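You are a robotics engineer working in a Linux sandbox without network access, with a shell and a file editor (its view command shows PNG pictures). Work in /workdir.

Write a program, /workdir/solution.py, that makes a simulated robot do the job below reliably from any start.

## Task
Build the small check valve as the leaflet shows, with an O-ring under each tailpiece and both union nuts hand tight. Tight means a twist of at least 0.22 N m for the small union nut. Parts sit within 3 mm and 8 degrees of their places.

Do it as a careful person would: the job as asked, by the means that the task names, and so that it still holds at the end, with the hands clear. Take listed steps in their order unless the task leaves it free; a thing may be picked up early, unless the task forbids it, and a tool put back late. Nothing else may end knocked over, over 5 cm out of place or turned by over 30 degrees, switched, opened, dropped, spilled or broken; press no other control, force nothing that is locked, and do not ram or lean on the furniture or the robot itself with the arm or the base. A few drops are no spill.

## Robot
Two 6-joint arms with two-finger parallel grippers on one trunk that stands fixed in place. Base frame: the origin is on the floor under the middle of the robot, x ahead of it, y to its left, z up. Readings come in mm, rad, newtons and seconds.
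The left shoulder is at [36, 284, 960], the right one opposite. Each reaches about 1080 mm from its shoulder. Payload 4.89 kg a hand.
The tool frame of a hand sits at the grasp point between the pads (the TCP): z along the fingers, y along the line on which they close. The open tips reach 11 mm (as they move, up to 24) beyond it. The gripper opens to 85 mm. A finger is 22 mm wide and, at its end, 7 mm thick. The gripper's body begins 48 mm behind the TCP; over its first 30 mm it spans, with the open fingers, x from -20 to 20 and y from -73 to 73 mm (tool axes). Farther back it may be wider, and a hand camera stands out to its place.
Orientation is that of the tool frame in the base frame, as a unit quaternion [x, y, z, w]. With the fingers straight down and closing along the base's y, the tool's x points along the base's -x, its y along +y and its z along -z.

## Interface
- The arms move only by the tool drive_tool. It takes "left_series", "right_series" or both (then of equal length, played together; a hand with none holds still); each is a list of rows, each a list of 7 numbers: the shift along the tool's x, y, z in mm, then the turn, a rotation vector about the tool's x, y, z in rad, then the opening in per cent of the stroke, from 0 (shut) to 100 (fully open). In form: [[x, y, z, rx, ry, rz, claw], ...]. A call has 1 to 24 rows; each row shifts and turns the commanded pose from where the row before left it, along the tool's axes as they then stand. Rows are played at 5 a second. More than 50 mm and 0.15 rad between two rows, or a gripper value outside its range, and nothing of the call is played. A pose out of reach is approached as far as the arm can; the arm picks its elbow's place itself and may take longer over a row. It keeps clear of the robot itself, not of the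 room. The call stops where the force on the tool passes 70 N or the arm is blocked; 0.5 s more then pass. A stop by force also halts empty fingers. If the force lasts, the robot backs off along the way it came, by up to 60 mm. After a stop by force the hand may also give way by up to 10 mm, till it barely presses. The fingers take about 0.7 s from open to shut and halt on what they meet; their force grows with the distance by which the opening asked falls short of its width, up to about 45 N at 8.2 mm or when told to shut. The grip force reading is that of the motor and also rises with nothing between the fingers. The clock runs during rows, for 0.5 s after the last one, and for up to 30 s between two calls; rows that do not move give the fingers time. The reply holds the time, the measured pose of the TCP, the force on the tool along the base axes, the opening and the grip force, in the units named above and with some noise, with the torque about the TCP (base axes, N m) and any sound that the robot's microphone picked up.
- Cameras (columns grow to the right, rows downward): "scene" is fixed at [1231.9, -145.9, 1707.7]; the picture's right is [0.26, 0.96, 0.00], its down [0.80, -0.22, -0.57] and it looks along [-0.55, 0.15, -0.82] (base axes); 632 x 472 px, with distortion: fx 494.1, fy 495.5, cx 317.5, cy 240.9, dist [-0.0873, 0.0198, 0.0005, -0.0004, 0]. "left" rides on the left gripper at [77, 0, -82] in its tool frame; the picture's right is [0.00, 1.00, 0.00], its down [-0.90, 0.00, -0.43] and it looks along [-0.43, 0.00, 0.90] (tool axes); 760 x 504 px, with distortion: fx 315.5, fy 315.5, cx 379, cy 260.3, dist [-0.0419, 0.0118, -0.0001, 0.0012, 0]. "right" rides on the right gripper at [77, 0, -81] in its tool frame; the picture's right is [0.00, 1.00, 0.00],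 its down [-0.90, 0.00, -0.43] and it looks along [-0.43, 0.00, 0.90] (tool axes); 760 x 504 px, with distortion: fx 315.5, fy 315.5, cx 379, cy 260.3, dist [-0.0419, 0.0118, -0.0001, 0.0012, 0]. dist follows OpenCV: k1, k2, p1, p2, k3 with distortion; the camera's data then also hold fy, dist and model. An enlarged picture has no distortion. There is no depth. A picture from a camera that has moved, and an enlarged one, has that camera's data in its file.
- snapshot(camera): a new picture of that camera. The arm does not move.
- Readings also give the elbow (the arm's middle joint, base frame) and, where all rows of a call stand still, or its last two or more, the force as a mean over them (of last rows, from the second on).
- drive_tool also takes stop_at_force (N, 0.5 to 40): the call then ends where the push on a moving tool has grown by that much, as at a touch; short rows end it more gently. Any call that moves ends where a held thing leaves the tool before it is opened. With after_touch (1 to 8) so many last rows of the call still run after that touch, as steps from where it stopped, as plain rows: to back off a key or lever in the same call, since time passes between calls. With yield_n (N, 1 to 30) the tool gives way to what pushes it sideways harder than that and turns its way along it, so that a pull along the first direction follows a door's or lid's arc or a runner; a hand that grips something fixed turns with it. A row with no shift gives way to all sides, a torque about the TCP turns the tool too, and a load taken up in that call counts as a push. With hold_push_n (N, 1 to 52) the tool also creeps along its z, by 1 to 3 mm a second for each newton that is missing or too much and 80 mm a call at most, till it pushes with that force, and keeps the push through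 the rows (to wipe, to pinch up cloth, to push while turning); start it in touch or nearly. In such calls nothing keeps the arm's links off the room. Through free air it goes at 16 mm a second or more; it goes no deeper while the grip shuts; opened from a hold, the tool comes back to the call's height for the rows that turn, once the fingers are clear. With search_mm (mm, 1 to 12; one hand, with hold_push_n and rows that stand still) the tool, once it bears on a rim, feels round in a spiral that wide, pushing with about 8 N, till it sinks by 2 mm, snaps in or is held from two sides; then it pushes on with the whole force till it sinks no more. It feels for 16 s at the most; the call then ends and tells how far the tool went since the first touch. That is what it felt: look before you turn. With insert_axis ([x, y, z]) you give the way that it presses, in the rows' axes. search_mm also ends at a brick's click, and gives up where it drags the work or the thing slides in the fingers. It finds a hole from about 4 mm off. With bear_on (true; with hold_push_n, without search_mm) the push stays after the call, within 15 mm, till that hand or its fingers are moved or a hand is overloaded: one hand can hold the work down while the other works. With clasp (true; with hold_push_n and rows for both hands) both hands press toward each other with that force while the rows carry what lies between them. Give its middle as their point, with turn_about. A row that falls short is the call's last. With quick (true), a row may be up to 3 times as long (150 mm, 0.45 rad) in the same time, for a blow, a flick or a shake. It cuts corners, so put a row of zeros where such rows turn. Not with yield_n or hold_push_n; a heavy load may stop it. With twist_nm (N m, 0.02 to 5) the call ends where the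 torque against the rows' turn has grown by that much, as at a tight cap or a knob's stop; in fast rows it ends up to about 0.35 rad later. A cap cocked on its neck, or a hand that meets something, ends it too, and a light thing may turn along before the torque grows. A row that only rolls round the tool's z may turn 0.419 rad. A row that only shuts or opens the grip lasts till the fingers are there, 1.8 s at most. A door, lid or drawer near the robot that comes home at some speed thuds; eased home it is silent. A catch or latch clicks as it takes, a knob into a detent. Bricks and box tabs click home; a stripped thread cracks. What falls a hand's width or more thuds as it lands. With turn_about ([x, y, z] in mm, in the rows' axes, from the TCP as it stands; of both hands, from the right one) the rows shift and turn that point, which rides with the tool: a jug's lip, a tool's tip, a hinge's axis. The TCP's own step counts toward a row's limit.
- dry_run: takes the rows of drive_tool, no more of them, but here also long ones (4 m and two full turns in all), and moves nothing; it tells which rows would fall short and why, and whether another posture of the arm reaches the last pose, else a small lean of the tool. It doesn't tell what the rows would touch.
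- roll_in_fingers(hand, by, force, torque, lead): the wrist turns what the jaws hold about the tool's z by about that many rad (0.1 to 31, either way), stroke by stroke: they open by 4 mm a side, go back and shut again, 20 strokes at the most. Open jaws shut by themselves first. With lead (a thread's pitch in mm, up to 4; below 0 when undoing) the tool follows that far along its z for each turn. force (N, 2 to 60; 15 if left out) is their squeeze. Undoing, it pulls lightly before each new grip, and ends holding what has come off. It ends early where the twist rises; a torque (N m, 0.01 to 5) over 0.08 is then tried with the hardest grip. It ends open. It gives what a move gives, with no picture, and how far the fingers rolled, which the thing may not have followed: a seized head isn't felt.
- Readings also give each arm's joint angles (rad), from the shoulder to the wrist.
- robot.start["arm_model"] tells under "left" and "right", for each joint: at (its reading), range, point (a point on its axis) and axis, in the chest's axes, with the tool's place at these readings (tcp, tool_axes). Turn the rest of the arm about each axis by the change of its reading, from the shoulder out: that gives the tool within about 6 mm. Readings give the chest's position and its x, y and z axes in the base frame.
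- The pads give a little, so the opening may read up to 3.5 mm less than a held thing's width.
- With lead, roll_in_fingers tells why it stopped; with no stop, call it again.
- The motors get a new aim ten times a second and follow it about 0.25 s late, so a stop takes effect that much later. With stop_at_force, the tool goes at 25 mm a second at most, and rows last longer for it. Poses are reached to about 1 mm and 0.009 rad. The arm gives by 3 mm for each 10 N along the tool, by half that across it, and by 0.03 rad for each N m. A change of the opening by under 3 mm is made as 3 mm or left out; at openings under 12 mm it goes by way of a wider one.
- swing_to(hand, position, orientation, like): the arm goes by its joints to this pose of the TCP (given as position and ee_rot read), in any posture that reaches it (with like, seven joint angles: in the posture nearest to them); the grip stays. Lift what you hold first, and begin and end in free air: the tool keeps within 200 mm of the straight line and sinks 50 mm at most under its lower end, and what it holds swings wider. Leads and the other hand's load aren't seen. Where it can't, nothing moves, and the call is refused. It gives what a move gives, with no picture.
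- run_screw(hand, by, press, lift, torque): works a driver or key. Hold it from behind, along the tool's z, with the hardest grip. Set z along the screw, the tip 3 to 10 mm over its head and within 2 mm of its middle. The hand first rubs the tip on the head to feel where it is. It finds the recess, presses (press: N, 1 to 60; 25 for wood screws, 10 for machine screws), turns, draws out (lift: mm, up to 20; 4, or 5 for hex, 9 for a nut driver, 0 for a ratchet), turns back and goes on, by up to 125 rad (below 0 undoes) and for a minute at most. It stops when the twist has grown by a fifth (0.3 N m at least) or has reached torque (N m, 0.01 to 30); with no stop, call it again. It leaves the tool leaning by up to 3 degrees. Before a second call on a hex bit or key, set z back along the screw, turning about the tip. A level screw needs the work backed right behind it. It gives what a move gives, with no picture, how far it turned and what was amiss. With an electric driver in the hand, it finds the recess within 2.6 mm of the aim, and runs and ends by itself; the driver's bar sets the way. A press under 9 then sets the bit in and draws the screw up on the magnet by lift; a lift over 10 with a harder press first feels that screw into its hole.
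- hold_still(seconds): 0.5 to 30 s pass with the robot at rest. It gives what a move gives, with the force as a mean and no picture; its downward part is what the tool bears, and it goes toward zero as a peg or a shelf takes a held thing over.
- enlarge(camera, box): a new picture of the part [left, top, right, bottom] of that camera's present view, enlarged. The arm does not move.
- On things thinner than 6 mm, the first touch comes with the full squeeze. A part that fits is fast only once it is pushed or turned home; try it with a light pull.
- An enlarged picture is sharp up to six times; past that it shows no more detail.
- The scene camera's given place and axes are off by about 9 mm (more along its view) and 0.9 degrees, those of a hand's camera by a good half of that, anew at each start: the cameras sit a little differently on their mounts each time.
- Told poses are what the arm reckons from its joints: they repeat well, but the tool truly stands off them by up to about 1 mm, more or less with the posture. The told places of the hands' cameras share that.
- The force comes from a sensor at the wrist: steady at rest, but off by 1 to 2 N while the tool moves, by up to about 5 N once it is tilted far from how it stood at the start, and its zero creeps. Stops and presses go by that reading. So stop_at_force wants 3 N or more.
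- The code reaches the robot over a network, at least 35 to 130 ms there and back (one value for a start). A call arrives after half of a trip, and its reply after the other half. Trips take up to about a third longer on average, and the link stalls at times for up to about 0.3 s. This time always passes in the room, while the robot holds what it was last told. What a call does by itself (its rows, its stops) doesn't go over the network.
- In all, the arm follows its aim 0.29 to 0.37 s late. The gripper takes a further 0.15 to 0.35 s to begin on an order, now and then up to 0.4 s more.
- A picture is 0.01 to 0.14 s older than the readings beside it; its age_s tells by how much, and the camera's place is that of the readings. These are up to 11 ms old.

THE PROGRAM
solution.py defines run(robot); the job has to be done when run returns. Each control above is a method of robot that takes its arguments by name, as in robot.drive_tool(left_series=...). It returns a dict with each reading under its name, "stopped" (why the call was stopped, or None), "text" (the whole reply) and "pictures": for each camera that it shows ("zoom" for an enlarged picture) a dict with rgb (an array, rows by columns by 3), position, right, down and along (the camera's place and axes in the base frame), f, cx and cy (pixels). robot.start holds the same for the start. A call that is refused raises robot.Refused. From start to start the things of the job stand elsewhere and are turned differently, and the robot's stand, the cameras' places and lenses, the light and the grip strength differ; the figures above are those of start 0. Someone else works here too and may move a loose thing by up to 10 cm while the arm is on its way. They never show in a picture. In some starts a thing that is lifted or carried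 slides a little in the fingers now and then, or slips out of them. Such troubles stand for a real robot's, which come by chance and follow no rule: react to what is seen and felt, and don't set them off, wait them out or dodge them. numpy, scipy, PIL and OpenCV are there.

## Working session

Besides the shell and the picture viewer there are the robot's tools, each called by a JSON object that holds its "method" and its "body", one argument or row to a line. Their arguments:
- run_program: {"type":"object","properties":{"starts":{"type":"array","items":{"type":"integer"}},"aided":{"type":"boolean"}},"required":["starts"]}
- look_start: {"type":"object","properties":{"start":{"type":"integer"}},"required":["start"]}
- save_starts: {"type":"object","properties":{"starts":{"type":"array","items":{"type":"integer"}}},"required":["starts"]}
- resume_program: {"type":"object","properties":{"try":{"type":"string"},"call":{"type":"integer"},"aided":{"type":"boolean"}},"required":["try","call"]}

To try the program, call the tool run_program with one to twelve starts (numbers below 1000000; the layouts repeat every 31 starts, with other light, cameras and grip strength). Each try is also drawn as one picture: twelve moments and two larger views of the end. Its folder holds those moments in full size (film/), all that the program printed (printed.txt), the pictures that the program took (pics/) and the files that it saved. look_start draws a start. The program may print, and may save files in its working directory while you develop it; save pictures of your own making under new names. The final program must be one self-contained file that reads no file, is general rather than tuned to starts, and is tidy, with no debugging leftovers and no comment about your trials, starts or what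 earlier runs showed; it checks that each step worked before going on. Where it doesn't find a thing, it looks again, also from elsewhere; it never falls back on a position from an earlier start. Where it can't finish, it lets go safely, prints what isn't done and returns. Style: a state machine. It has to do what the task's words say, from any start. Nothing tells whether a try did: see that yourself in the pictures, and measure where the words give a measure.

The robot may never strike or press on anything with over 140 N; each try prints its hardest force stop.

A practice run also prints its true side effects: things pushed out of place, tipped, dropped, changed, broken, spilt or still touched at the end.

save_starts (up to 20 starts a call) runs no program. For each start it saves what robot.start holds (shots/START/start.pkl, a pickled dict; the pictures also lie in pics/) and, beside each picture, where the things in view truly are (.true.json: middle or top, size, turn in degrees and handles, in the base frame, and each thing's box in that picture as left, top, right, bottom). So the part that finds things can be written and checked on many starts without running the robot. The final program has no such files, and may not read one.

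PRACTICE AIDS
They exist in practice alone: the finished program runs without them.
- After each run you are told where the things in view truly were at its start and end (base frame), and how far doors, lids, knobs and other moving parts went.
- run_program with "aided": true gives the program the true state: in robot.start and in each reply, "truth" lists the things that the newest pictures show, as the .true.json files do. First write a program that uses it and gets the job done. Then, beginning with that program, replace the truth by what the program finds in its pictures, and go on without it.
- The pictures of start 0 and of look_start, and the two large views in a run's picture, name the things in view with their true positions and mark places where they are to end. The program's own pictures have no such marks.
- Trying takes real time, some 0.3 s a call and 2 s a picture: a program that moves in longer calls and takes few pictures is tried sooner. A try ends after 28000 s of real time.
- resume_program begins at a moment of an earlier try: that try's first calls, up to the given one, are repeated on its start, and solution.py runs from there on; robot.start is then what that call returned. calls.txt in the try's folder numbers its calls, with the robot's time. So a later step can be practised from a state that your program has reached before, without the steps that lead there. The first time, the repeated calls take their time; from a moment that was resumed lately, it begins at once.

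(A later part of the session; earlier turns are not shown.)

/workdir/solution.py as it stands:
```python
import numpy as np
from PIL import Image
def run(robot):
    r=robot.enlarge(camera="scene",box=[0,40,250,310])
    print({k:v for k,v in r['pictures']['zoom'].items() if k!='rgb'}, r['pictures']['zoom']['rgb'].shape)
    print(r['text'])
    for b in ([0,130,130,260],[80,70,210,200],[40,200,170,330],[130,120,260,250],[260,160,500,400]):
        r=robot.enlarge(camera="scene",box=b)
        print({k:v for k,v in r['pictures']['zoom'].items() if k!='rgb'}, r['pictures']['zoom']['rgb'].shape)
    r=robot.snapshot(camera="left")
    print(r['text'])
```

View /tmp/a.png

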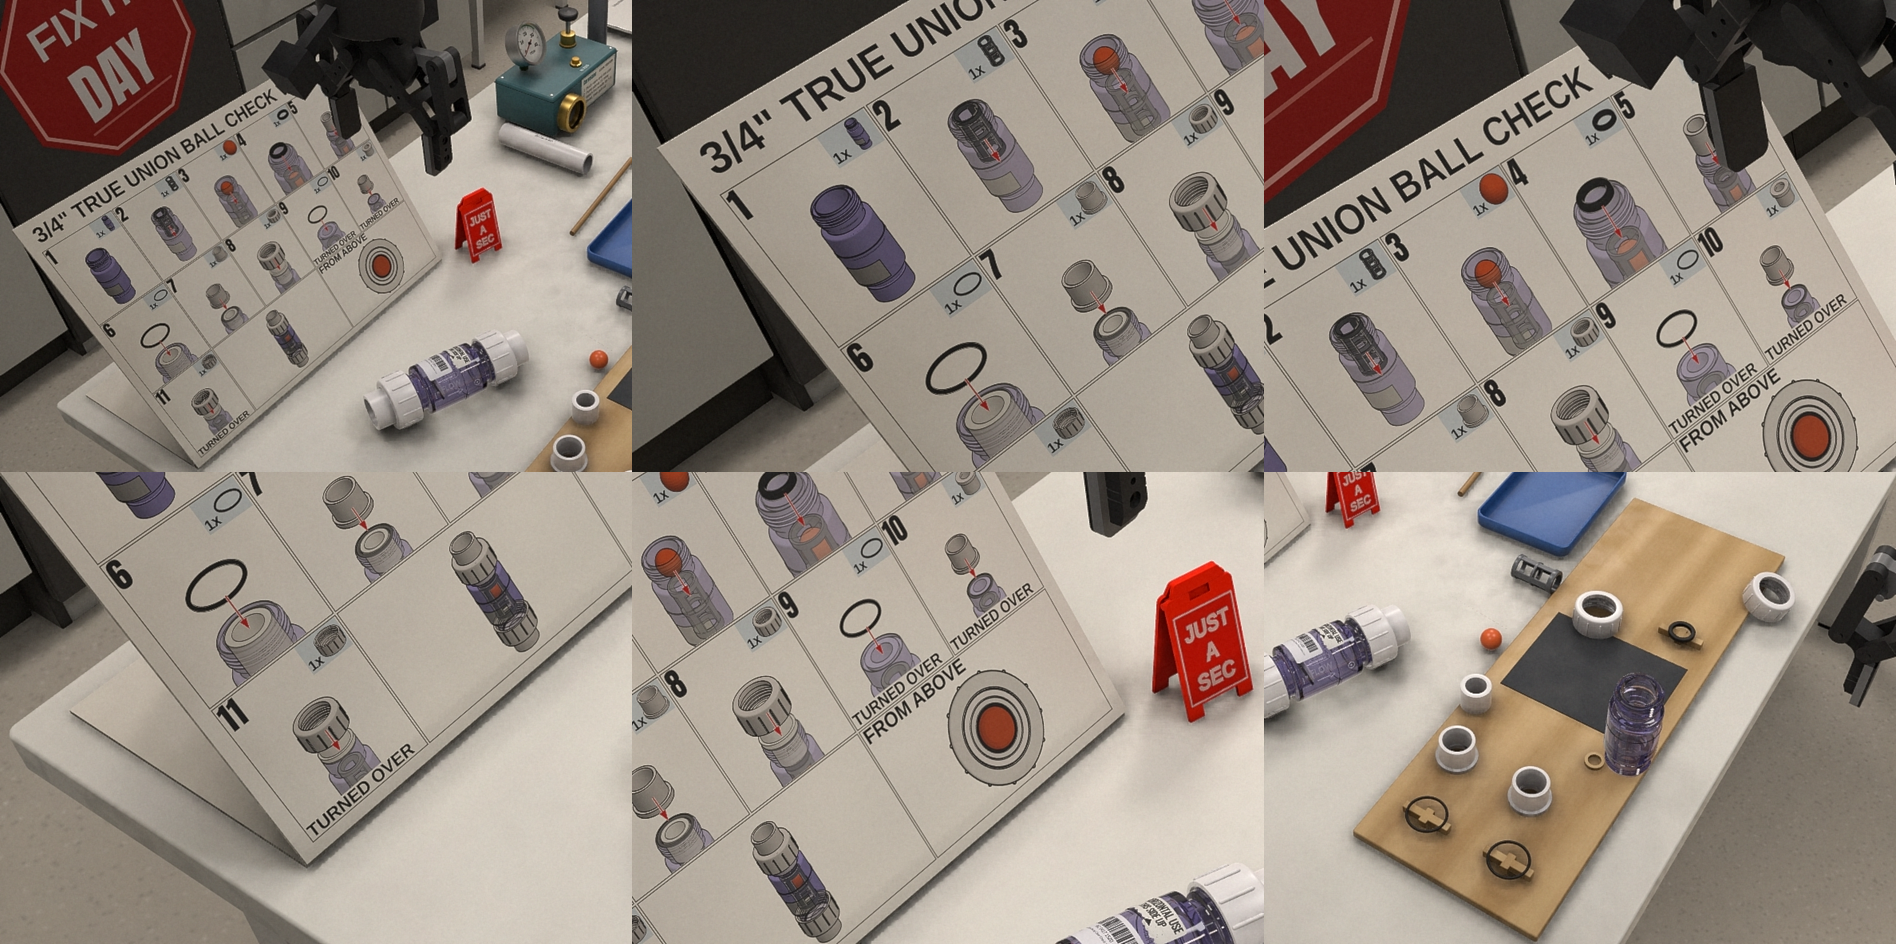

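```bash
mkdir -p /workdir/dev && cd /workdir && cat > dev/base.py <<'EOF'
import numpy as np, cv2, pickle, time
from scipy.spatial.transform import Rotation as Rot
np.set_printoptions(precision=2, suppress=True, linewidth=160)
def V(*a): return np.array(a,float)
def unit(v): v=np.asarray(v,float); return v/np.linalg.norm(v)
def rv(v): return Rot.from_rotvec(v).as_matrix()
def Rz(a): return rv([0,0,a])
DOWN=np.diag([-1.,1,-1])
def frame(z,x):
    z=unit(z); x=unit(np.asarray(x,float)-z*np.dot(x,z)); return np.column_stack([x,np.cross(z,x),z])
class Bot:
    def __init__(s,robot):
        s.r=robot; s.last=dict(robot.start)
        s.claw={h:min(100,max(0,s.last[h+'_width']/85*100)) for h in('left','right')}
    def upd(s,r):
        s.last.update({k:v for k,v in r.items() if k!='pictures'}); return r
    def p(s,h): return np.array(s.last[h+'_position'],float)
    def R(s,h): return Rot.from_quat(s.last[h+'_ee_rot']).as_matrix()
    def drive(s,h,rows,**k):
        r=s.upd(s.r.drive_tool(**{h+'_series':[[float(x) for x in row] for row in rows]},**k)); s.claw[h]=rows[-1][6]
        if r['stopped']: print('  stopped:',r['stopped'])
        return r
    def rows(s,h,p,R,step=40,ang=0.14):
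        p0,R0=s.p(h),s.R(h); w=Rot.from_matrix(R0.T@R).as_rotvec()
        n=int(max(1,np.ceil(np.linalg.norm(p-p0)/step),np.ceil(np.linalg.norm(w)/ang)))
        return [list((R0@rv(w*i/n)).T@(p-p0)/n)+list(w/n)+[s.claw[h]] for i in range(n)]
    def move(s,h,p,R=None,step=40,ang=0.14,**k):
        R=s.R(h) if R is None else R
        rows=s.rows(h,np.array(p,float),R,step,ang)
        for i in range(0,len(rows),24):
            r=s.drive(h,rows[i:i+24],**k)
            if r['stopped']: break
        return r
    def grip(s,h,mm,n=1):
        return s.drive(h,[[0]*6+[min(100,max(0,mm/85*100))]]*n)
    def snap(s,c): return s.r.snapshot(camera=c)['pictures'][c]
    def zoom(s,c,box): return s.r.enlarge(camera=c,box=[float(x) for x in box])['pictures']['zoom']
    def zoom_at(s,h,X,half):
        R=s.R(h); p=s.p(h)+R@V(77,0,-82); d=np.asarray(X)-p
        q=V(d@R@V(0,1,0),d@R@V(-.904,0,-.428),d@R@V(-.428,0,.904))
        u,v=379+315.5*q[0]/q[2],260+315.5*q[1]/q[2]; a=315.5*half/q[2]
        return s.zoom(h,[max(0,u-a*1.5),max(0,v-a),min(760,u+a*1.5),min(504,v+a)])
    def say(s,h,tag=''):
        l=s.last; print(tag,h,'t',l['t'],'p',l[h+'_position'],'F',l[h+'_force'],'M',l[h+'_moment'],'w',l[h+'_width'],'g',l[h+'_grasp_force'])
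def cam_pose(X,along,dist,up):
    """tool pose such that the hand camera looks along `along` at X from dist; picture up = up"""
    a=unit(along); d=-unit(np.asarray(up,float)-a*np.dot(up,a)); r=np.cross(d,a)
    C=np.column_stack([r,d,a]); Ct=np.column_stack([V(0,1,0),V(-.904,0,-.428),V(-.428,0,.904)])
    R=C@np.linalg.inv(Ct); R=Rot.from_matrix(R).as_matrix()
    return np.asarray(X)-a*dist-R@V(77,0,-82),R
def truth(r,name): return [t for t in r['truth'] if t['name']==name]
EOF
cat > dev/e1.py <<'EOF'
def run(robot):
    b=Bot(robot)
    print(type(robot.start['truth']), str(robot.start['truth'])[:300])
    print([a for a in dir(robot) if not a.startswith('_')])
    # leaflet
    L=V(572,470,893)
    R=frame([0,.5,-.87],[0,-1,0])
    p,R=cam_pose(L,[0,.8,-.6],330,[0,0,1])
    print(p,R)
    p,R=cam_pose(L,[0,.8,-.6],330,[0,0,-1])
    print(p,R)
    r=b.move('left',p+V(0,0,60),R); print(r['text']); print(list(r.keys()), list(r.get('pictures',{}).keys()))
    r=b.move('left',p,R); b.say('left')
    b.snap('left')
    for x in (190,316,442):
        for y in (130,214,298):
            b.zoom('left',[x-15,y-10,x+141,y+94])
EOF
cat dev/base.py dev/e1.py > solution.py
cat > dev/mont.py <<'EOF'
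import sys,glob
from PIL import Image, ImageDraw
# usage: mont.py out cols width files...
out,cols,w=sys.argv[1],int(sys.argv[2]),int(sys.argv[3]); f=sys.argv[4:]
ims=[Image.open(p).convert('RGB') for p in f]
h=int(w*ims[0].height/ims[0].width)
im=Image.new('RGB',(w*cols,h*((len(f)+cols-1)//cols)))
for i,(p,n) in enumerate(zip(ims,f)):
    p=p.resize((w,h),Image.LANCZOS); ImageDraw.Draw(p).text((4,4),n.split('/')[-1],fill=(255,255,0)); im.paste(p,((i%cols)*w,(i//cols)*h))
im.save(out)
EOF
```

```text
(no output)
```

{"method": "run_program", "body": {
  "starts": [10],
  "aided": true
}}

```text
start 10: the program ran to its end; ended at 5 s after 12 calls; force stops 0; side effects: none; picture: runs/004_start10/film.png
truly, at the start (base frame, mm): clear valve body middle [673.0, -85.0, 823.0], turned 127.0 degrees; grey ball cage middle [845.0, 112.0, 774.0], turned 179.0 degrees; orange check ball middle [736.0, 104.0, 771.0], turned -46.0 degrees; thick seat seal middle [845.0, -60.0, 781.0], turned 0.0 degrees; small tailpiece middle [589.0, 51.0, 783.0], turned 126.0 degrees; small tailpiece middle [586.0, -30.0, 783.0], turned -166.0 degrees; white seat carrier middle [655.0, 72.0, 783.0], turned -23.0 degrees; thin o-ring middle [515.0, 35.0, 780.0], turned 0.0 degrees; small union nut middle [818.0, 24.0, 783.0], turned 77.0 degrees; thin o-ring middle [515.0, -50.0, 780.0], turned 0.0 degrees; small union nut middle [947.0, -116.0, 779.0], turned -55.0 degrees; inlet union nut middle [545.0, 248.0, 791.0], turned -114.0 degrees; inlet tailpiece middle [528.0, 256.0, 791.0], turned 66.0 degrees; clear check valve middle [600.0, 224.0, 791.0], turned 66.0 degrees; outlet union nut middle [656.0, 199.0, 791.0], turned 66.0 degrees; outlet tailpiece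 middle [673.0, 191.0, 791.0], turned -114.0 degrees
truly, at the end (base frame, mm): clear valve body middle [673.0, -85.0, 823.0], turned 127.0 degrees; grey ball cage middle [845.0, 112.0, 774.0], turned 179.0 degrees; orange check ball middle [736.0, 104.0, 771.0], turned -46.0 degrees; thick seat seal middle [845.0, -60.0, 781.0], turned 0.0 degrees; small tailpiece middle [589.0, 51.0, 783.0], turned 126.0 degrees; small tailpiece middle [586.0, -30.0, 783.0], turned -166.0 degrees; white seat carrier middle [655.0, 72.0, 783.0], turned -23.0 degrees; thin o-ring middle [515.0, 35.0, 780.0], turned 0.0 degrees; small union nut middle [818.0, 24.0, 783.0], turned 77.0 degrees; thin o-ring middle [515.0, -50.0, 780.0], turned 0.0 degrees; small union nut middle [947.0, -116.0, 779.0], turned -55.0 degrees; valve leaflet middle [577.0, 478.0, 893.0], turned 0.0 degrees; inlet union nut middle [545.0, 248.0, 791.0], turned -114.0 degrees; inlet tailpiece middle [528.0, 256.0, 791.0], turned 66.0 degrees; clear check valve middle [600.0, 224.0, 791.0], turned 66.0 degrees; outlet union nut middle [656.0, 199.0, 791.0], turned 66.0 degrees
<class 'list'> [{'name': 'clear valve body', 'centre': [673.0, -85.0, 823.0], 'size': [49.0, 49.0, 104.0], 'yaw': 127.0, 'tilt': 2, 'foot_top_z': [769.0, 876.0]}, {'name': 'grey ball cage', 'centre': [845.0, 112.0, 774.0], 'size': [28.0, 28.0, 50.0], 'yaw': 179.0, 'tilt': 90, 'foot_top_z': [758.0, 790.0]}, {'name'
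['Refused', 'start']
[572.   270.95 999.16] [[-0.    1.    0.  ]
 [ 0.2  -0.    0.98]
 [ 0.98  0.   -0.2 ]]
[ 572.    312.35 1054.37] [[-0.   -1.   -0.  ]
 [-0.88  0.    0.47]
 [-0.47  0.   -0.88]]
t: 3.1
left_position: [572.1, 312.3, 1114.9]
left_ee_rot: [0.687, -0.686, -0.169, -0.169]
left_force: [-0.4, 0.0, 0.9]
left_moment: [-0.06, -0.07, 0.0]
left_width: 85.2
left_grasp_force: 0.1
left_joint angles: [0.162, 0.122, 0.0, 1.56, 1.597, 2.047, 1.756]
left_elbow: [110.1, 404.9, 1382.1]
right_position: [555.1, -302.4, 1103.2]
right_ee_rot: [0.0, 1.0, 0.0, 0.0]
right_force: [0.1, 0.9, -0.1]
right_moment: [-0.11, 0.01, 0.0]
right_width: 85.2
right_grasp_force: 0.1
right_joint angles: [-0.033, 0.002, 0.0, 1.67, 1.674, 1.571, -0.033]
right_elbow: [61.1, -412.8, 1385.0]
left joints allow a turn about the tool's z of: [4.712, -1.222]
chest position: [0.2, -0.1, 960.0]
chest axes: [[1.0, 0.0, 0.0], [0.0, 1.0, 0.0001], [0.0, -0.0001, 1.0]]
['stopped', 'text', 't', 'left_position', 'left_ee_rot', 'left_force', 'left_moment', 'left_width', 'left_grasp_force', 'left_joint angles', 'left_elbow', 'right_position', 'right_ee_rot', 'right_force', 'right_moment', 'right_width', 'right_grasp_force', 'right_joint angles', 'right_elbow', "left joints allow a turn about the tool's z of", 'chest position', 'chest axes', 'truth', 'pictures'] []
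 left t 4.2 p [571.7, 313.0, 1054.5] F [-0.8, 0.1, 1.1] M [-0.09, -0.13, -0.03] w 85.2 g 0.1
```

```bash
cd /workdir; ls runs/004_start10/pics | grep png | tr '\n' ' '; python3 -c "
from PIL import Image
import glob
f=sorted(glob.glob('runs/004_start10/pics/*zoom*.png'))
ims=[Image.open(p).rotate(180).resize((633,420)) for p in f[::-1]]
im=Image.new('RGB',(633*3,420*3))
for i,p in enumerate(ims): im.paste(p,((i//3)*633,(i%3)*420))
im.save('/tmp/a.png')"
```

```text
000_left.png 000_right.png 000_scene.png 003_left.png 004_zoom.png 005_zoom.png 006_zoom.png 007_zoom.png 008_zoom.png 009_zoom.png 010_zoom.png 011_zoom.png 012_zoom.png 
```

View /tmp/a.png

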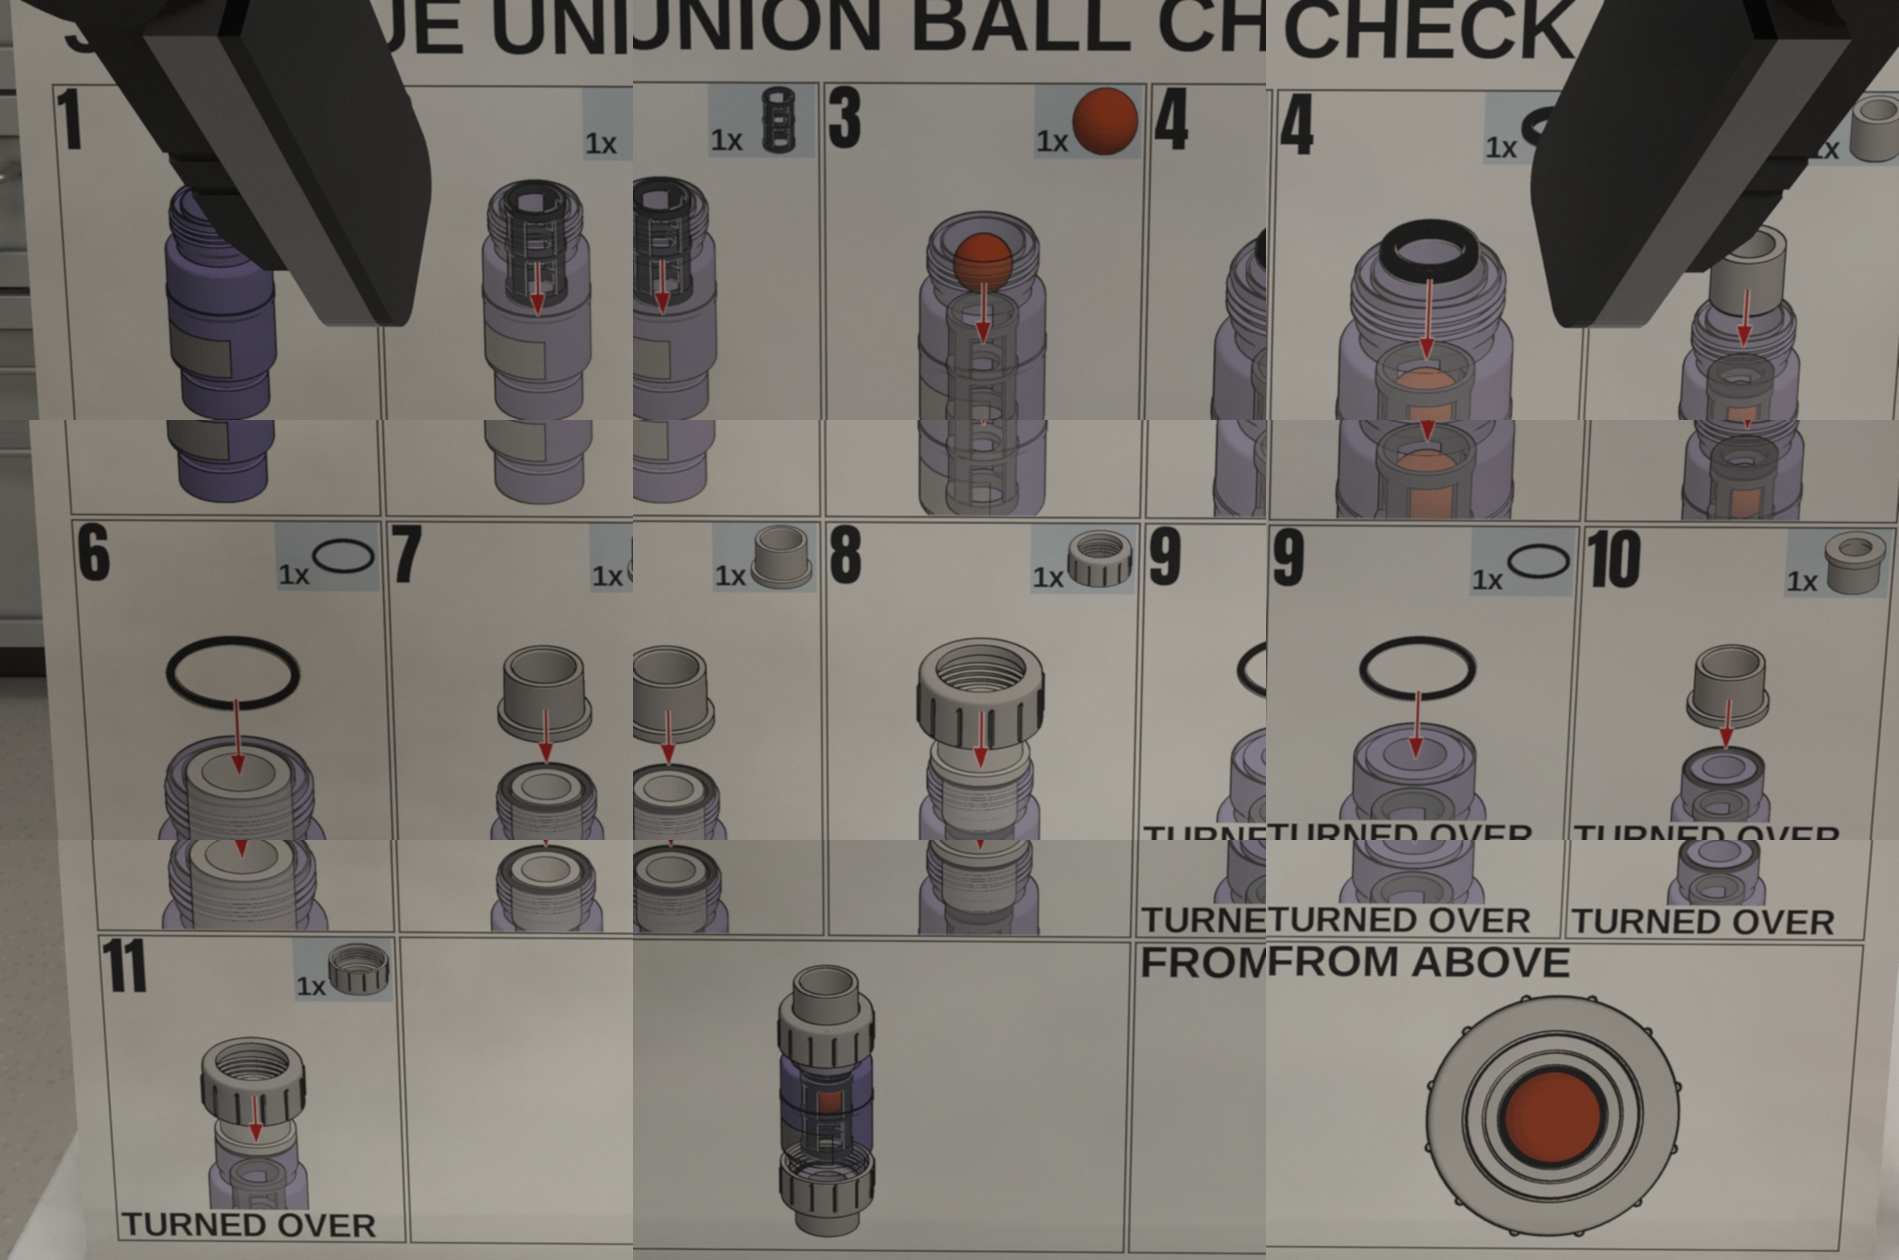

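```bash
cd /workdir && cat > dev/e2.py <<'EOF'
def run(robot):
    b=Bot(robot)
    T=robot.start['truth']; h='right'
    seen=set()
    b.move('left',b.p('left')+V(-100,150,100))
    for t in T:
        n=t['name']
        if n in seen or 'let ' in n or 'clear check' in n or 'leaflet' in n or 'sign' in n or 'board' in n: continue
        seen.add(n); X=V(*t['centre'])
        top=X+V(0,0,t['size'][2]/2 if t['tilt']<45 else 20)
        for al,d in (([0,0,-1],225),([.7,0,-.7],260)):
            p,R=cam_pose(top,al,d,[-1,0,0] if al[0]==0 else [0,0,-1])
            if al[0]: p,R=cam_pose(top,[.8,0,-.6],d,[0,0,1])
            b.move(h,p,R)
            b.zoom_at(h,X if al[0] else top,max(25,max(t['size'])*.6))
        print(n,b.p(h))
EOF
cat dev/base.py dev/e2.py > solution.py; python3 - <<'EOF'
exec(open('/workdir/dev/base.py').read())
print(cam_pose(V(600,0,790),[0,0,-1],225,[-1,0,0]))
print(cam_pose(V(600,0,790),[.8,0,-.6],260,[0,0,1]))
print(cam_pose(V(600,0,790),[.8,0,-.6],260,[0,0,-1]))
EOF
```

```text
(array([634.51,   0.  , 907.94]), array([[-0.9 ,  0.  , -0.43],
       [ 0.  ,  1.  ,  0.  ],
       [ 0.43,  0.  , -0.9 ]]))
(array([456.95,   0.  , 854.16]), array([[ 0.2 ,  0.  ,  0.98],
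       [ 0.  , -1.  ,  0.  ],
       [ 0.98,  0.  , -0.2 ]]))
(array([498.35,   0.  , 909.37]), array([[-0.88,  0.  ,  0.47],
       [ 0.  ,  1.  ,  0.  ],
       [-0.47,  0.  , -0.88]]))
```

```bash
cd /workdir && python3 - <<'EOF'
s=open('dev/e2.py').read()
s=s.replace("            if al[0]: p,R=cam_pose(top,[.8,0,-.6],d,[0,0,1])\n","            if al[0]: p,R=cam_pose(top,[.85,0,-.52],300,[0,0,-1])\n").replace("225","235")
open('dev/e2.py','w').write(s)
EOF
cat dev/base.py dev/e2.py > solution.py
```

```text
(no output)
```

{"method": "run_program", "body": {
  "starts": [10],
  "aided": true
}}

```text
start 10: the program ran to its end; ended at 42 s after 33 calls; force stops 0; side effects: none; picture: runs/005_start10/film.png
truly, at the start (base frame, mm): clear valve body middle [673.0, -85.0, 823.0], turned 127.0 degrees; grey ball cage middle [845.0, 112.0, 774.0], turned 179.0 degrees; orange check ball middle [736.0, 104.0, 771.0], turned -46.0 degrees; thick seat seal middle [845.0, -60.0, 781.0], turned 0.0 degrees; small tailpiece middle [589.0, 51.0, 783.0], turned 126.0 degrees; small tailpiece middle [586.0, -30.0, 783.0], turned -166.0 degrees; white seat carrier middle [655.0, 72.0, 783.0], turned -23.0 degrees; thin o-ring middle [515.0, 35.0, 780.0], turned 0.0 degrees; small union nut middle [818.0, 24.0, 783.0], turned 77.0 degrees; thin o-ring middle [515.0, -50.0, 780.0], turned 0.0 degrees; small union nut middle [947.0, -116.0, 779.0], turned -55.0 degrees; inlet union nut middle [545.0, 248.0, 791.0], turned -114.0 degrees; inlet tailpiece middle [528.0, 256.0, 791.0], turned 66.0 degrees; clear check valve middle [600.0, 224.0, 791.0], turned 66.0 degrees; outlet union nut middle [656.0, 199.0, 791.0], turned 66.0 degrees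; outlet tailpiece middle [673.0, 191.0, 791.0], turned -114.0 degrees
truly, at the end (base frame, mm): clear valve body middle [673.0, -85.0, 823.0], turned 127.0 degrees; grey ball cage middle [845.0, 112.0, 774.0], turned 179.0 degrees; orange check ball middle [736.0, 104.0, 771.0], turned -46.0 degrees; thick seat seal middle [845.0, -60.0, 781.0], turned 0.0 degrees; small tailpiece middle [589.0, 51.0, 783.0], turned 126.0 degrees; small tailpiece middle [586.0, -30.0, 783.0], turned -166.0 degrees; white seat carrier middle [655.0, 72.0, 783.0], turned -23.0 degrees; thin o-ring middle [515.0, 35.0, 780.0], turned 0.0 degrees; small union nut middle [818.0, 24.0, 783.0], turned 77.0 degrees; thin o-ring middle [515.0, -50.0, 780.0], turned 0.0 degrees; small union nut middle [947.0, -116.0, 779.0], turned -55.0 degrees; plywood valve board middle [750.0, -10.0, 769.0], turned 0.0 degrees; outlet tailpiece middle [673.0, 191.0, 791.0], turned -114.0 degrees; outlet union nut middle [656.0, 199.0, 791.0], turned 66.0 degrees; clear check valve middle [600.0, 224.0, 791.0], turned 66.0 degrees; inlet union nut middle [545.0, 248.0, 791.0], turned -114.0 degrees
clear valve body [ 525.9  -84.4 1005.6]
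grey ball cage [698.9 112.3 922.9]
orange check ball [589.1 103.3 913. ]
thick seat seal [697.9 -59.  913.4]
small tailpiece [442.7  51.2 926.5]
white seat carrier [508.9  71.5 926.4]
thin o-ring [369.   34.1 911.3]
small union nut [671.7  24.1 925.5]
```

```bash
cd /workdir; python3 dev/mont.py /tmp/a.png 4 480 runs/005_start10/pics/*zoom.png
```

```text
(no output)
```

View /tmp/a.png

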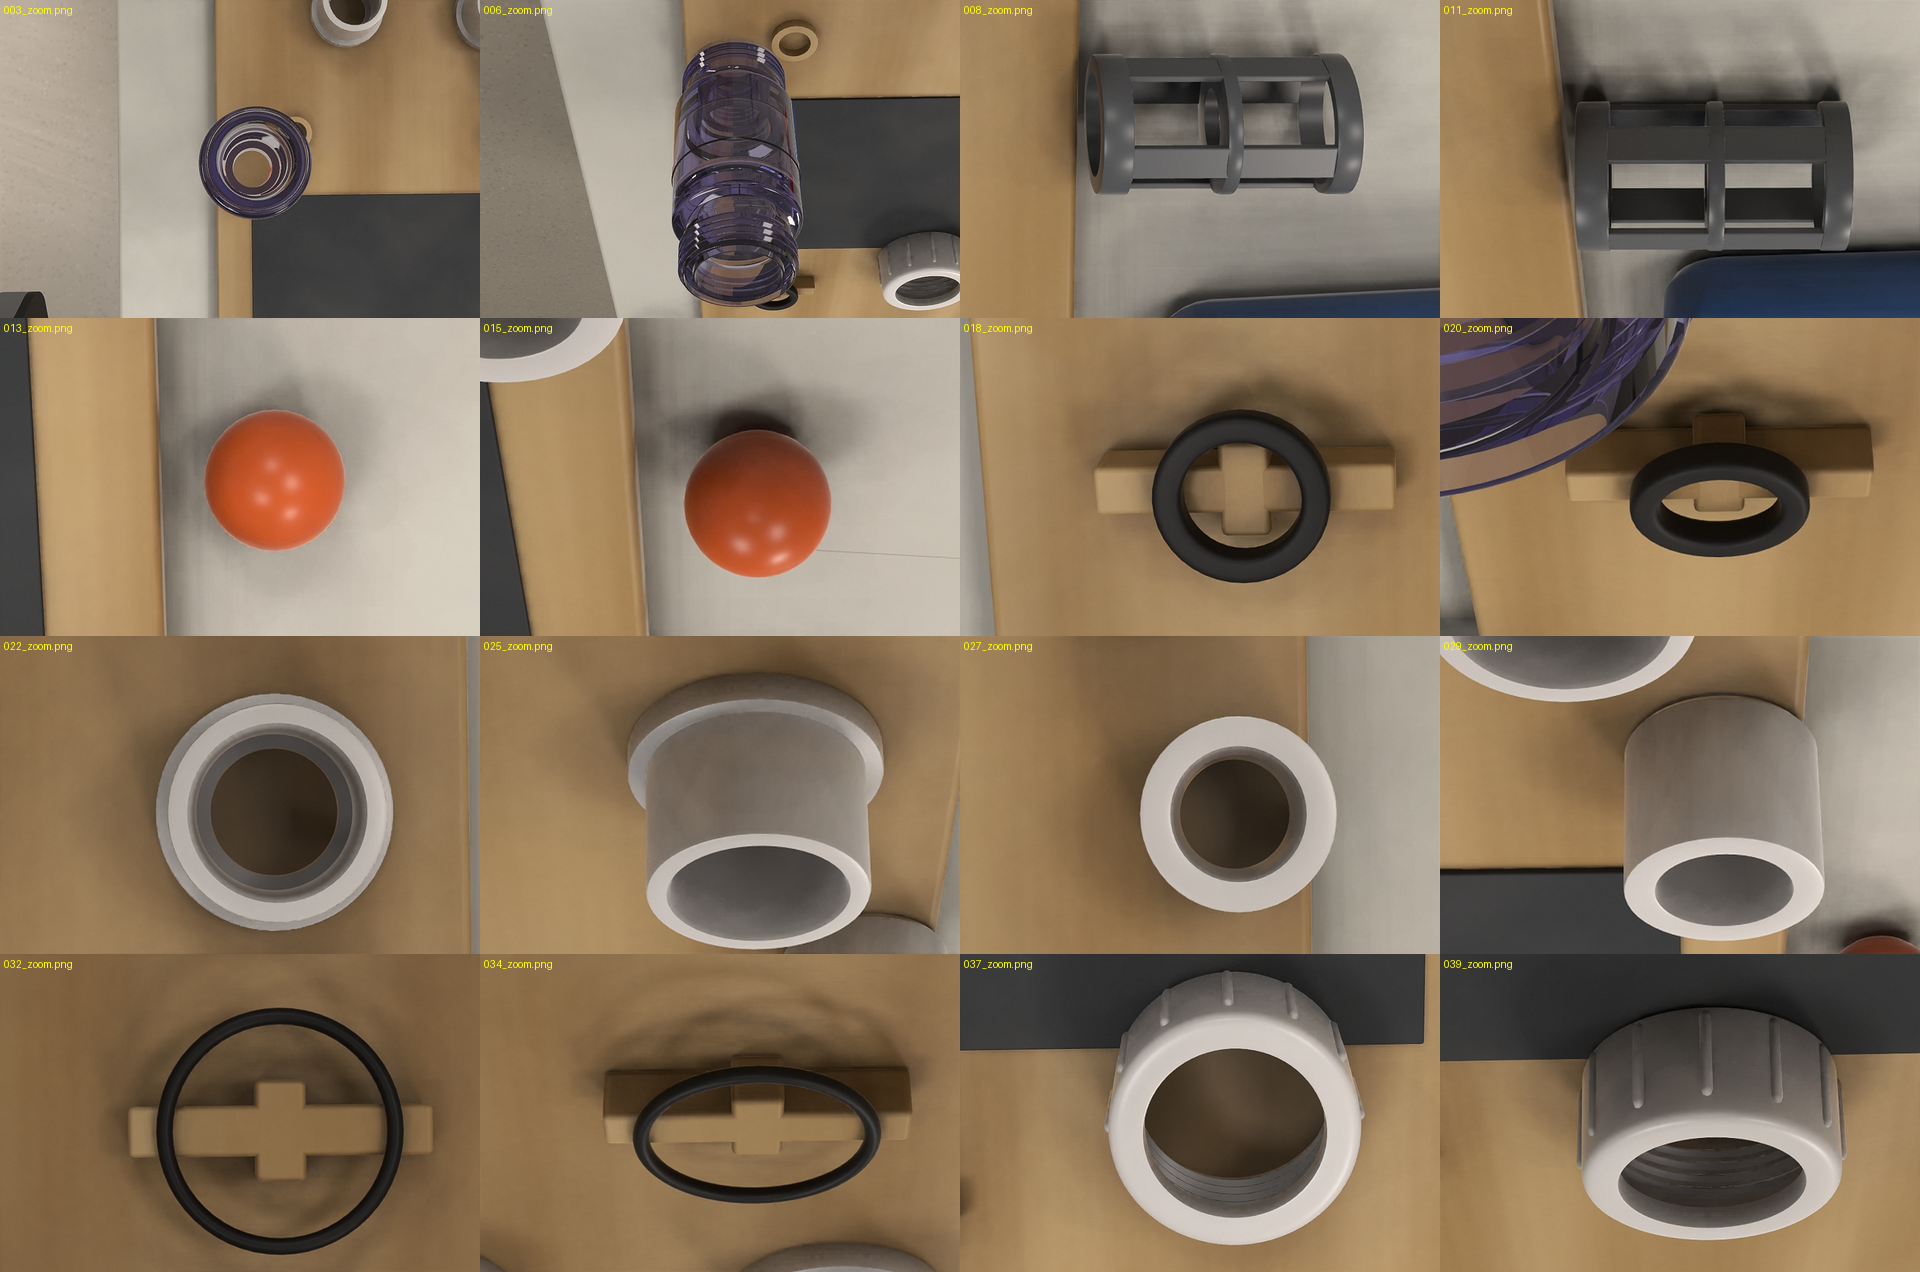

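```bash
cd /workdir && cat > dev/e3.py <<'EOF'
def run(robot):
    b=Bot(robot); log=[]
    def rec(tag,h,pic): log.append((tag,h,{k:v for k,v in b.last.items() if k not in('pictures','text')},pic))
    T=robot.start['truth']; h='right'
    b.move('left',V(450,250,1100))
    X=V(515,-50,780)
    for w in (85,60,40,20,0):
        if w==85: b.move(h,V(600,-10,930),DOWN)
        b.grip(h,w,2); b.say(h)
        rec('f%d'%w,h,b.snap(h)); 
        if w==85: rec('fz',h,b.zoom(h,[170,280,380,440])); rec('fz',h,b.zoom(h,[380,280,590,440]))
        else: rec('fz',h,b.zoom(h,[379-(60+w*1.6),270,379+(60+w*1.6),440]))
    b.grip(h,85)
    for yaw in (-1.5,-.75,0,.75,1.5):
        R=Rz(yaw)@DOWN
        b.move(h,X+V(0,0,130)+R@V(10,0,0),R); b.grip(h,85)
        rec('ring',h,b.zoom_at(h,X,28)); rec('full',h,b.snap(h))
    for al,d in (([0,0,-1],235),([.85,0,-.52],260),([.4,.45,-.8],250),([.4,-.45,-.8],250)):
        p,R=cam_pose(X,al,d,[-1,0,0]); b.move(h,p,R); b.grip(h,85)
        rec('ring',h,b.zoom_at(h,X,28)); rec('full',h,b.snap(h))
    # look at the left gripper
    b.move(h,V(520,-250,1000),DOWN)
    b.move('left',V(520,120,980),DOWN)
    G=V(520,120,1050)
    p,R=cam_pose(G,[0,1,-.0],330,[0,0,-1]); print(p,R)
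    b.move(h,p,R); b.say(h)
    rec('grip',h,b.zoom(h,[190,130,570,380]))
    b.move('left',V(520,120,980),Rz(np.pi/2)@DOWN)
    rec('grip',h,b.zoom(h,[190,130,570,380]))
    b.grip('left',35,2)
    rec('grip',h,b.zoom(h,[190,130,570,380]))
    rec('grip',h,b.zoom(h,[310,140,450,233]))
    pickle.dump(log,open('log.pkl','wb'))
EOF
cat dev/base.py dev/e3.py > solution.py
```

```text
(no output)
```

{"method": "run_program", "body": {
  "starts": [10],
  "aided": true
}}

```text
start 10: the program ran to its end; ended at 57 s after 64 calls; force stops 0; side effects: none; picture: runs/006_start10/film.png
truly, at the start (base frame, mm): clear valve body middle [673.0, -85.0, 823.0], turned 127.0 degrees; grey ball cage middle [845.0, 112.0, 774.0], turned 179.0 degrees; orange check ball middle [736.0, 104.0, 771.0], turned -46.0 degrees; thick seat seal middle [845.0, -60.0, 781.0], turned 0.0 degrees; small tailpiece middle [589.0, 51.0, 783.0], turned 126.0 degrees; small tailpiece middle [586.0, -30.0, 783.0], turned -166.0 degrees; white seat carrier middle [655.0, 72.0, 783.0], turned -23.0 degrees; thin o-ring middle [515.0, 35.0, 780.0], turned 0.0 degrees; small union nut middle [818.0, 24.0, 783.0], turned 77.0 degrees; thin o-ring middle [515.0, -50.0, 780.0], turned 0.0 degrees; small union nut middle [947.0, -116.0, 779.0], turned -55.0 degrees; inlet union nut middle [545.0, 248.0, 791.0], turned -114.0 degrees; inlet tailpiece middle [528.0, 256.0, 791.0], turned 66.0 degrees; clear check valve middle [600.0, 224.0, 791.0], turned 66.0 degrees; outlet union nut middle [656.0, 199.0, 791.0], turned 66.0 degrees; outlet tailpiece middle [673.0, 191.0, 791.0], turned -114.0 degrees
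truly, at the end (base frame, mm): clear valve body middle [673.0, -85.0, 823.0], turned 127.0 degrees; grey ball cage middle [845.0, 112.0, 774.0], turned 179.0 degrees; orange check ball middle [736.0, 104.0, 771.0], turned -46.0 degrees; small tailpiece middle [589.0, 51.0, 783.0], turned 126.0 degrees; small tailpiece middle [586.0, -30.0, 783.0], turned -166.0 degrees; white seat carrier middle [655.0, 72.0, 783.0], turned -23.0 degrees; thin o-ring middle [515.0, 35.0, 780.0], turned 0.0 degrees; small union nut middle [818.0, 24.0, 783.0], turned 77.0 degrees; thin o-ring middle [515.0, -50.0, 780.0], turned 0.0 degrees; inlet union nut middle [545.0, 248.0, 791.0], turned -114.0 degrees; clear check valve middle [600.0, 224.0, 791.0], turned 66.0 degrees; inlet tailpiece middle [528.0, 256.0, 791.0], turned 66.0 degrees; outlet union nut middle [656.0, 199.0, 791.0], turned 66.0 degrees; outlet tailpiece middle [673.0, 191.0, 791.0], turned -114.0 degrees; plywood valve board middle [750.0, -10.0, 769.0], turned 0.0 degrees; valve leaflet middle [577.0, 478.0, 893.0], turned 0.0 degrees
 right t 6.7 p [599.6, -10.0, 930.7] F [1.7, 0.3, -0.9] M [-0.03, 0.23, -0.01] w 85.2 g 0.0
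 right t 8.4 p [599.6, -10.0, 930.7] F [1.7, 0.3, -0.9] M [-0.04, 0.22, -0.01] w 60.4 g 0.1
 right t 10.0 p [599.6, -10.0, 930.7] F [1.6, 0.2, -0.7] M [-0.03, 0.2, -0.02] w 40.4 g 0.0
 right t 11.6 p [599.6, -10.0, 930.7] F [1.6, 0.2, -0.7] M [-0.01, 0.2, -0.01] w 20.4 g 0.0
 right t 13.2 p [599.6, -10.0, 930.6] F [1.7, 0.3, -0.7] M [-0.04, 0.22, -0.02] w 0.0 g 21.5
[ 520.   -102.94 1084.51] [[ 0.   -1.    0.  ]
 [-0.43  0.    0.9 ]
 [-0.9   0.   -0.43]]
 right t 51.6 p [520.6, -103.1, 1086.1] F [-0.7, 1.2, 1.3] M [-0.3, 0.15, -0.07] w 85.2 g 0.1
```

```bash
cd /workdir; ls runs/006_start10/; python3 - <<'EOF'
import pickle,numpy as np
from PIL import Image
L=pickle.load(open('runs/006_start10/log.pkl','rb'))
print([l[0] for l in L])
sel=[l for l in L if l[0]=='grip']+[L[0]]+[l for l in L if l[0]=='fz'][1:5]
im=Image.new('RGB',(1920,425*3))
for i,l in enumerate(sel):
    a=(255*(l[3]['rgb']/255.)**.6).astype('uint8')
    im.paste(Image.fromarray(a).resize((640,425)),((i%3)*640,(i//3)*425))
im.save('/tmp/a.png')
EOF
```

```text
calls.txt
film
film.png
log.pkl
pics
printed.txt
solution.py
['f85', 'fz', 'fz', 'f60', 'fz', 'f40', 'fz', 'f20', 'fz', 'f0', 'fz', 'ring', 'full', 'ring', 'full', 'ring', 'full', 'ring', 'full', 'ring', 'full', 'ring', 'full', 'ring', 'full', 'ring', 'full', 'ring', 'full', 'grip', 'grip', 'grip', 'grip']
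```

View /tmp/a.png

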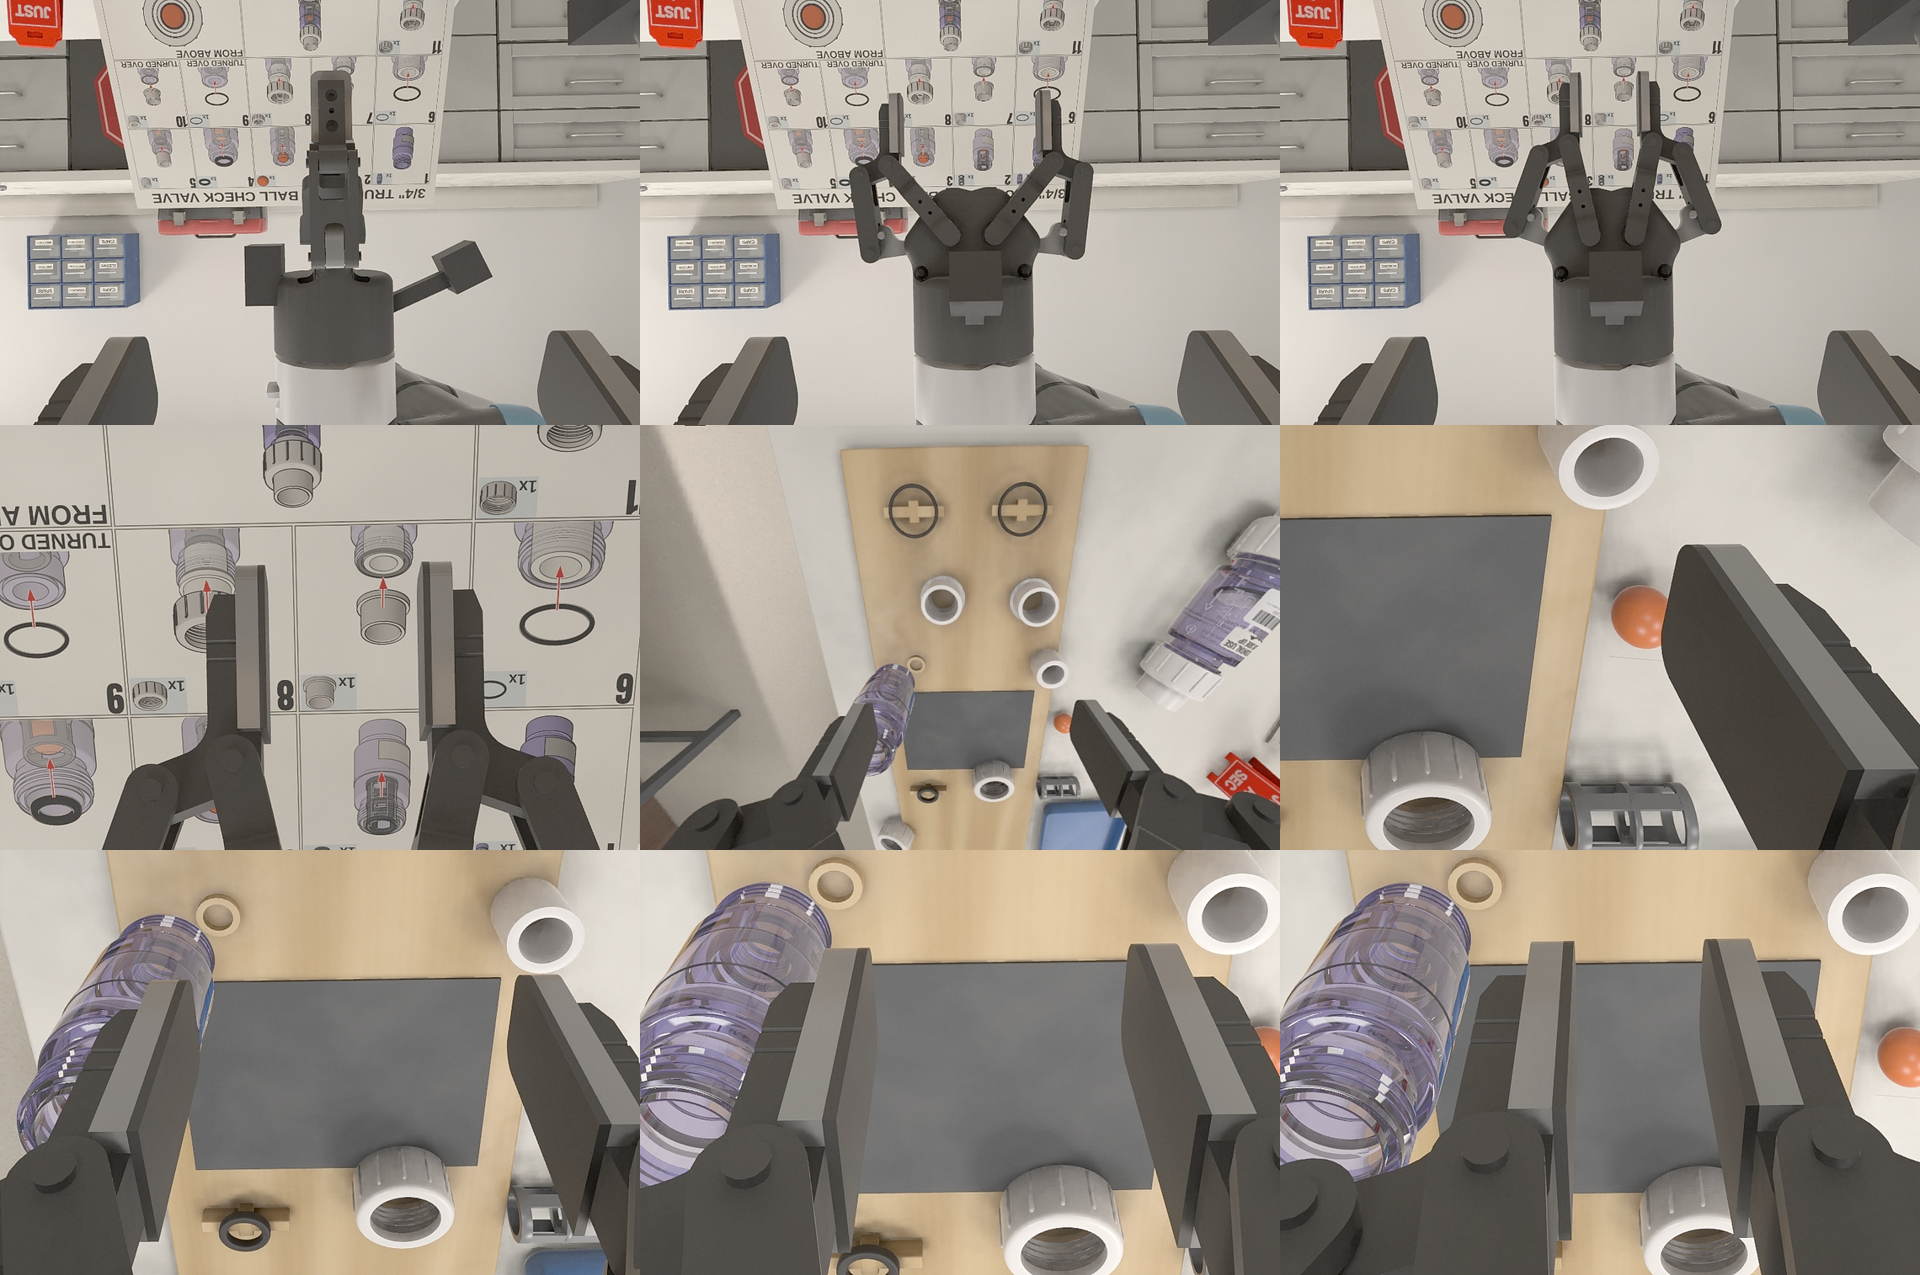

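```bash
cd /workdir && cat > dev/e4.py <<'EOF'
def run(robot):
    b=Bot(robot); log=[]
    def rec(tag,h,pic): log.append((tag,h,{k:v for k,v in b.last.items() if k not in('pictures','text')},pic))
    h='left'
    b.move('right',V(400,-350,1100))
    X=V(*truth(robot.start,'clear valve body')[0]['centre'])
    p,R=cam_pose(X,[0,0,-1],240,[-1,0,0]); b.move(h,p,R); b.grip(h,85)
    rec('body',h,b.zoom_at(h,X,42))
    rec('body',h,b.zoom_at(h,X+V(0,-30,0),30))
    rec('body',h,b.zoom_at(h,X+V(0,30,0),30))
    p,R=cam_pose(X+V(0,-45,0),[0,.8,-.6],240,[0,0,-1]); b.move(h,p,R); b.grip(h,85)
    rec('body',h,b.zoom_at(h,X+V(0,-45,0),32))
    b.move(h,p+V(0,0,80),DOWN)
    p,R=cam_pose(X+V(0,45,0),[0,-.7,-.7],230,[0,0,-1]); b.move(h,p+V(0,0,50),R); b.move(h,p,R); b.grip(h,85)
    rec('body',h,b.zoom_at(h,X+V(0,45,0),32))
    b.move(h,p+V(0,-50,80),DOWN)
    X=V(*truth(robot.start,'grey ball cage')[0]['centre'])
    p,R=cam_pose(X,[0.2,0,-1],200,[-1,0,0]); b.move(h,p,R); b.grip(h,85)
    rec('cage',h,b.zoom_at(h,X,25))
    p,R=cam_pose(X,[0.7,0,-.7],220,[-1,0,0]); b.move(h,p,R); b.grip(h,85)
    rec('cage',h,b.zoom_at(h,X,30))
    for x in (500,700,900):
        p,R=cam_pose(V(x,30,770),[0.15,0,-1],400,[-1,0,0]); b.move(h,p,R); b.grip(h,85)
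        rec('full',h,b.snap(h))
    pickle.dump(log,open('log.pkl','wb'))
EOF
cat dev/base.py dev/e4.py > solution.py
```

```text
(no output)
```

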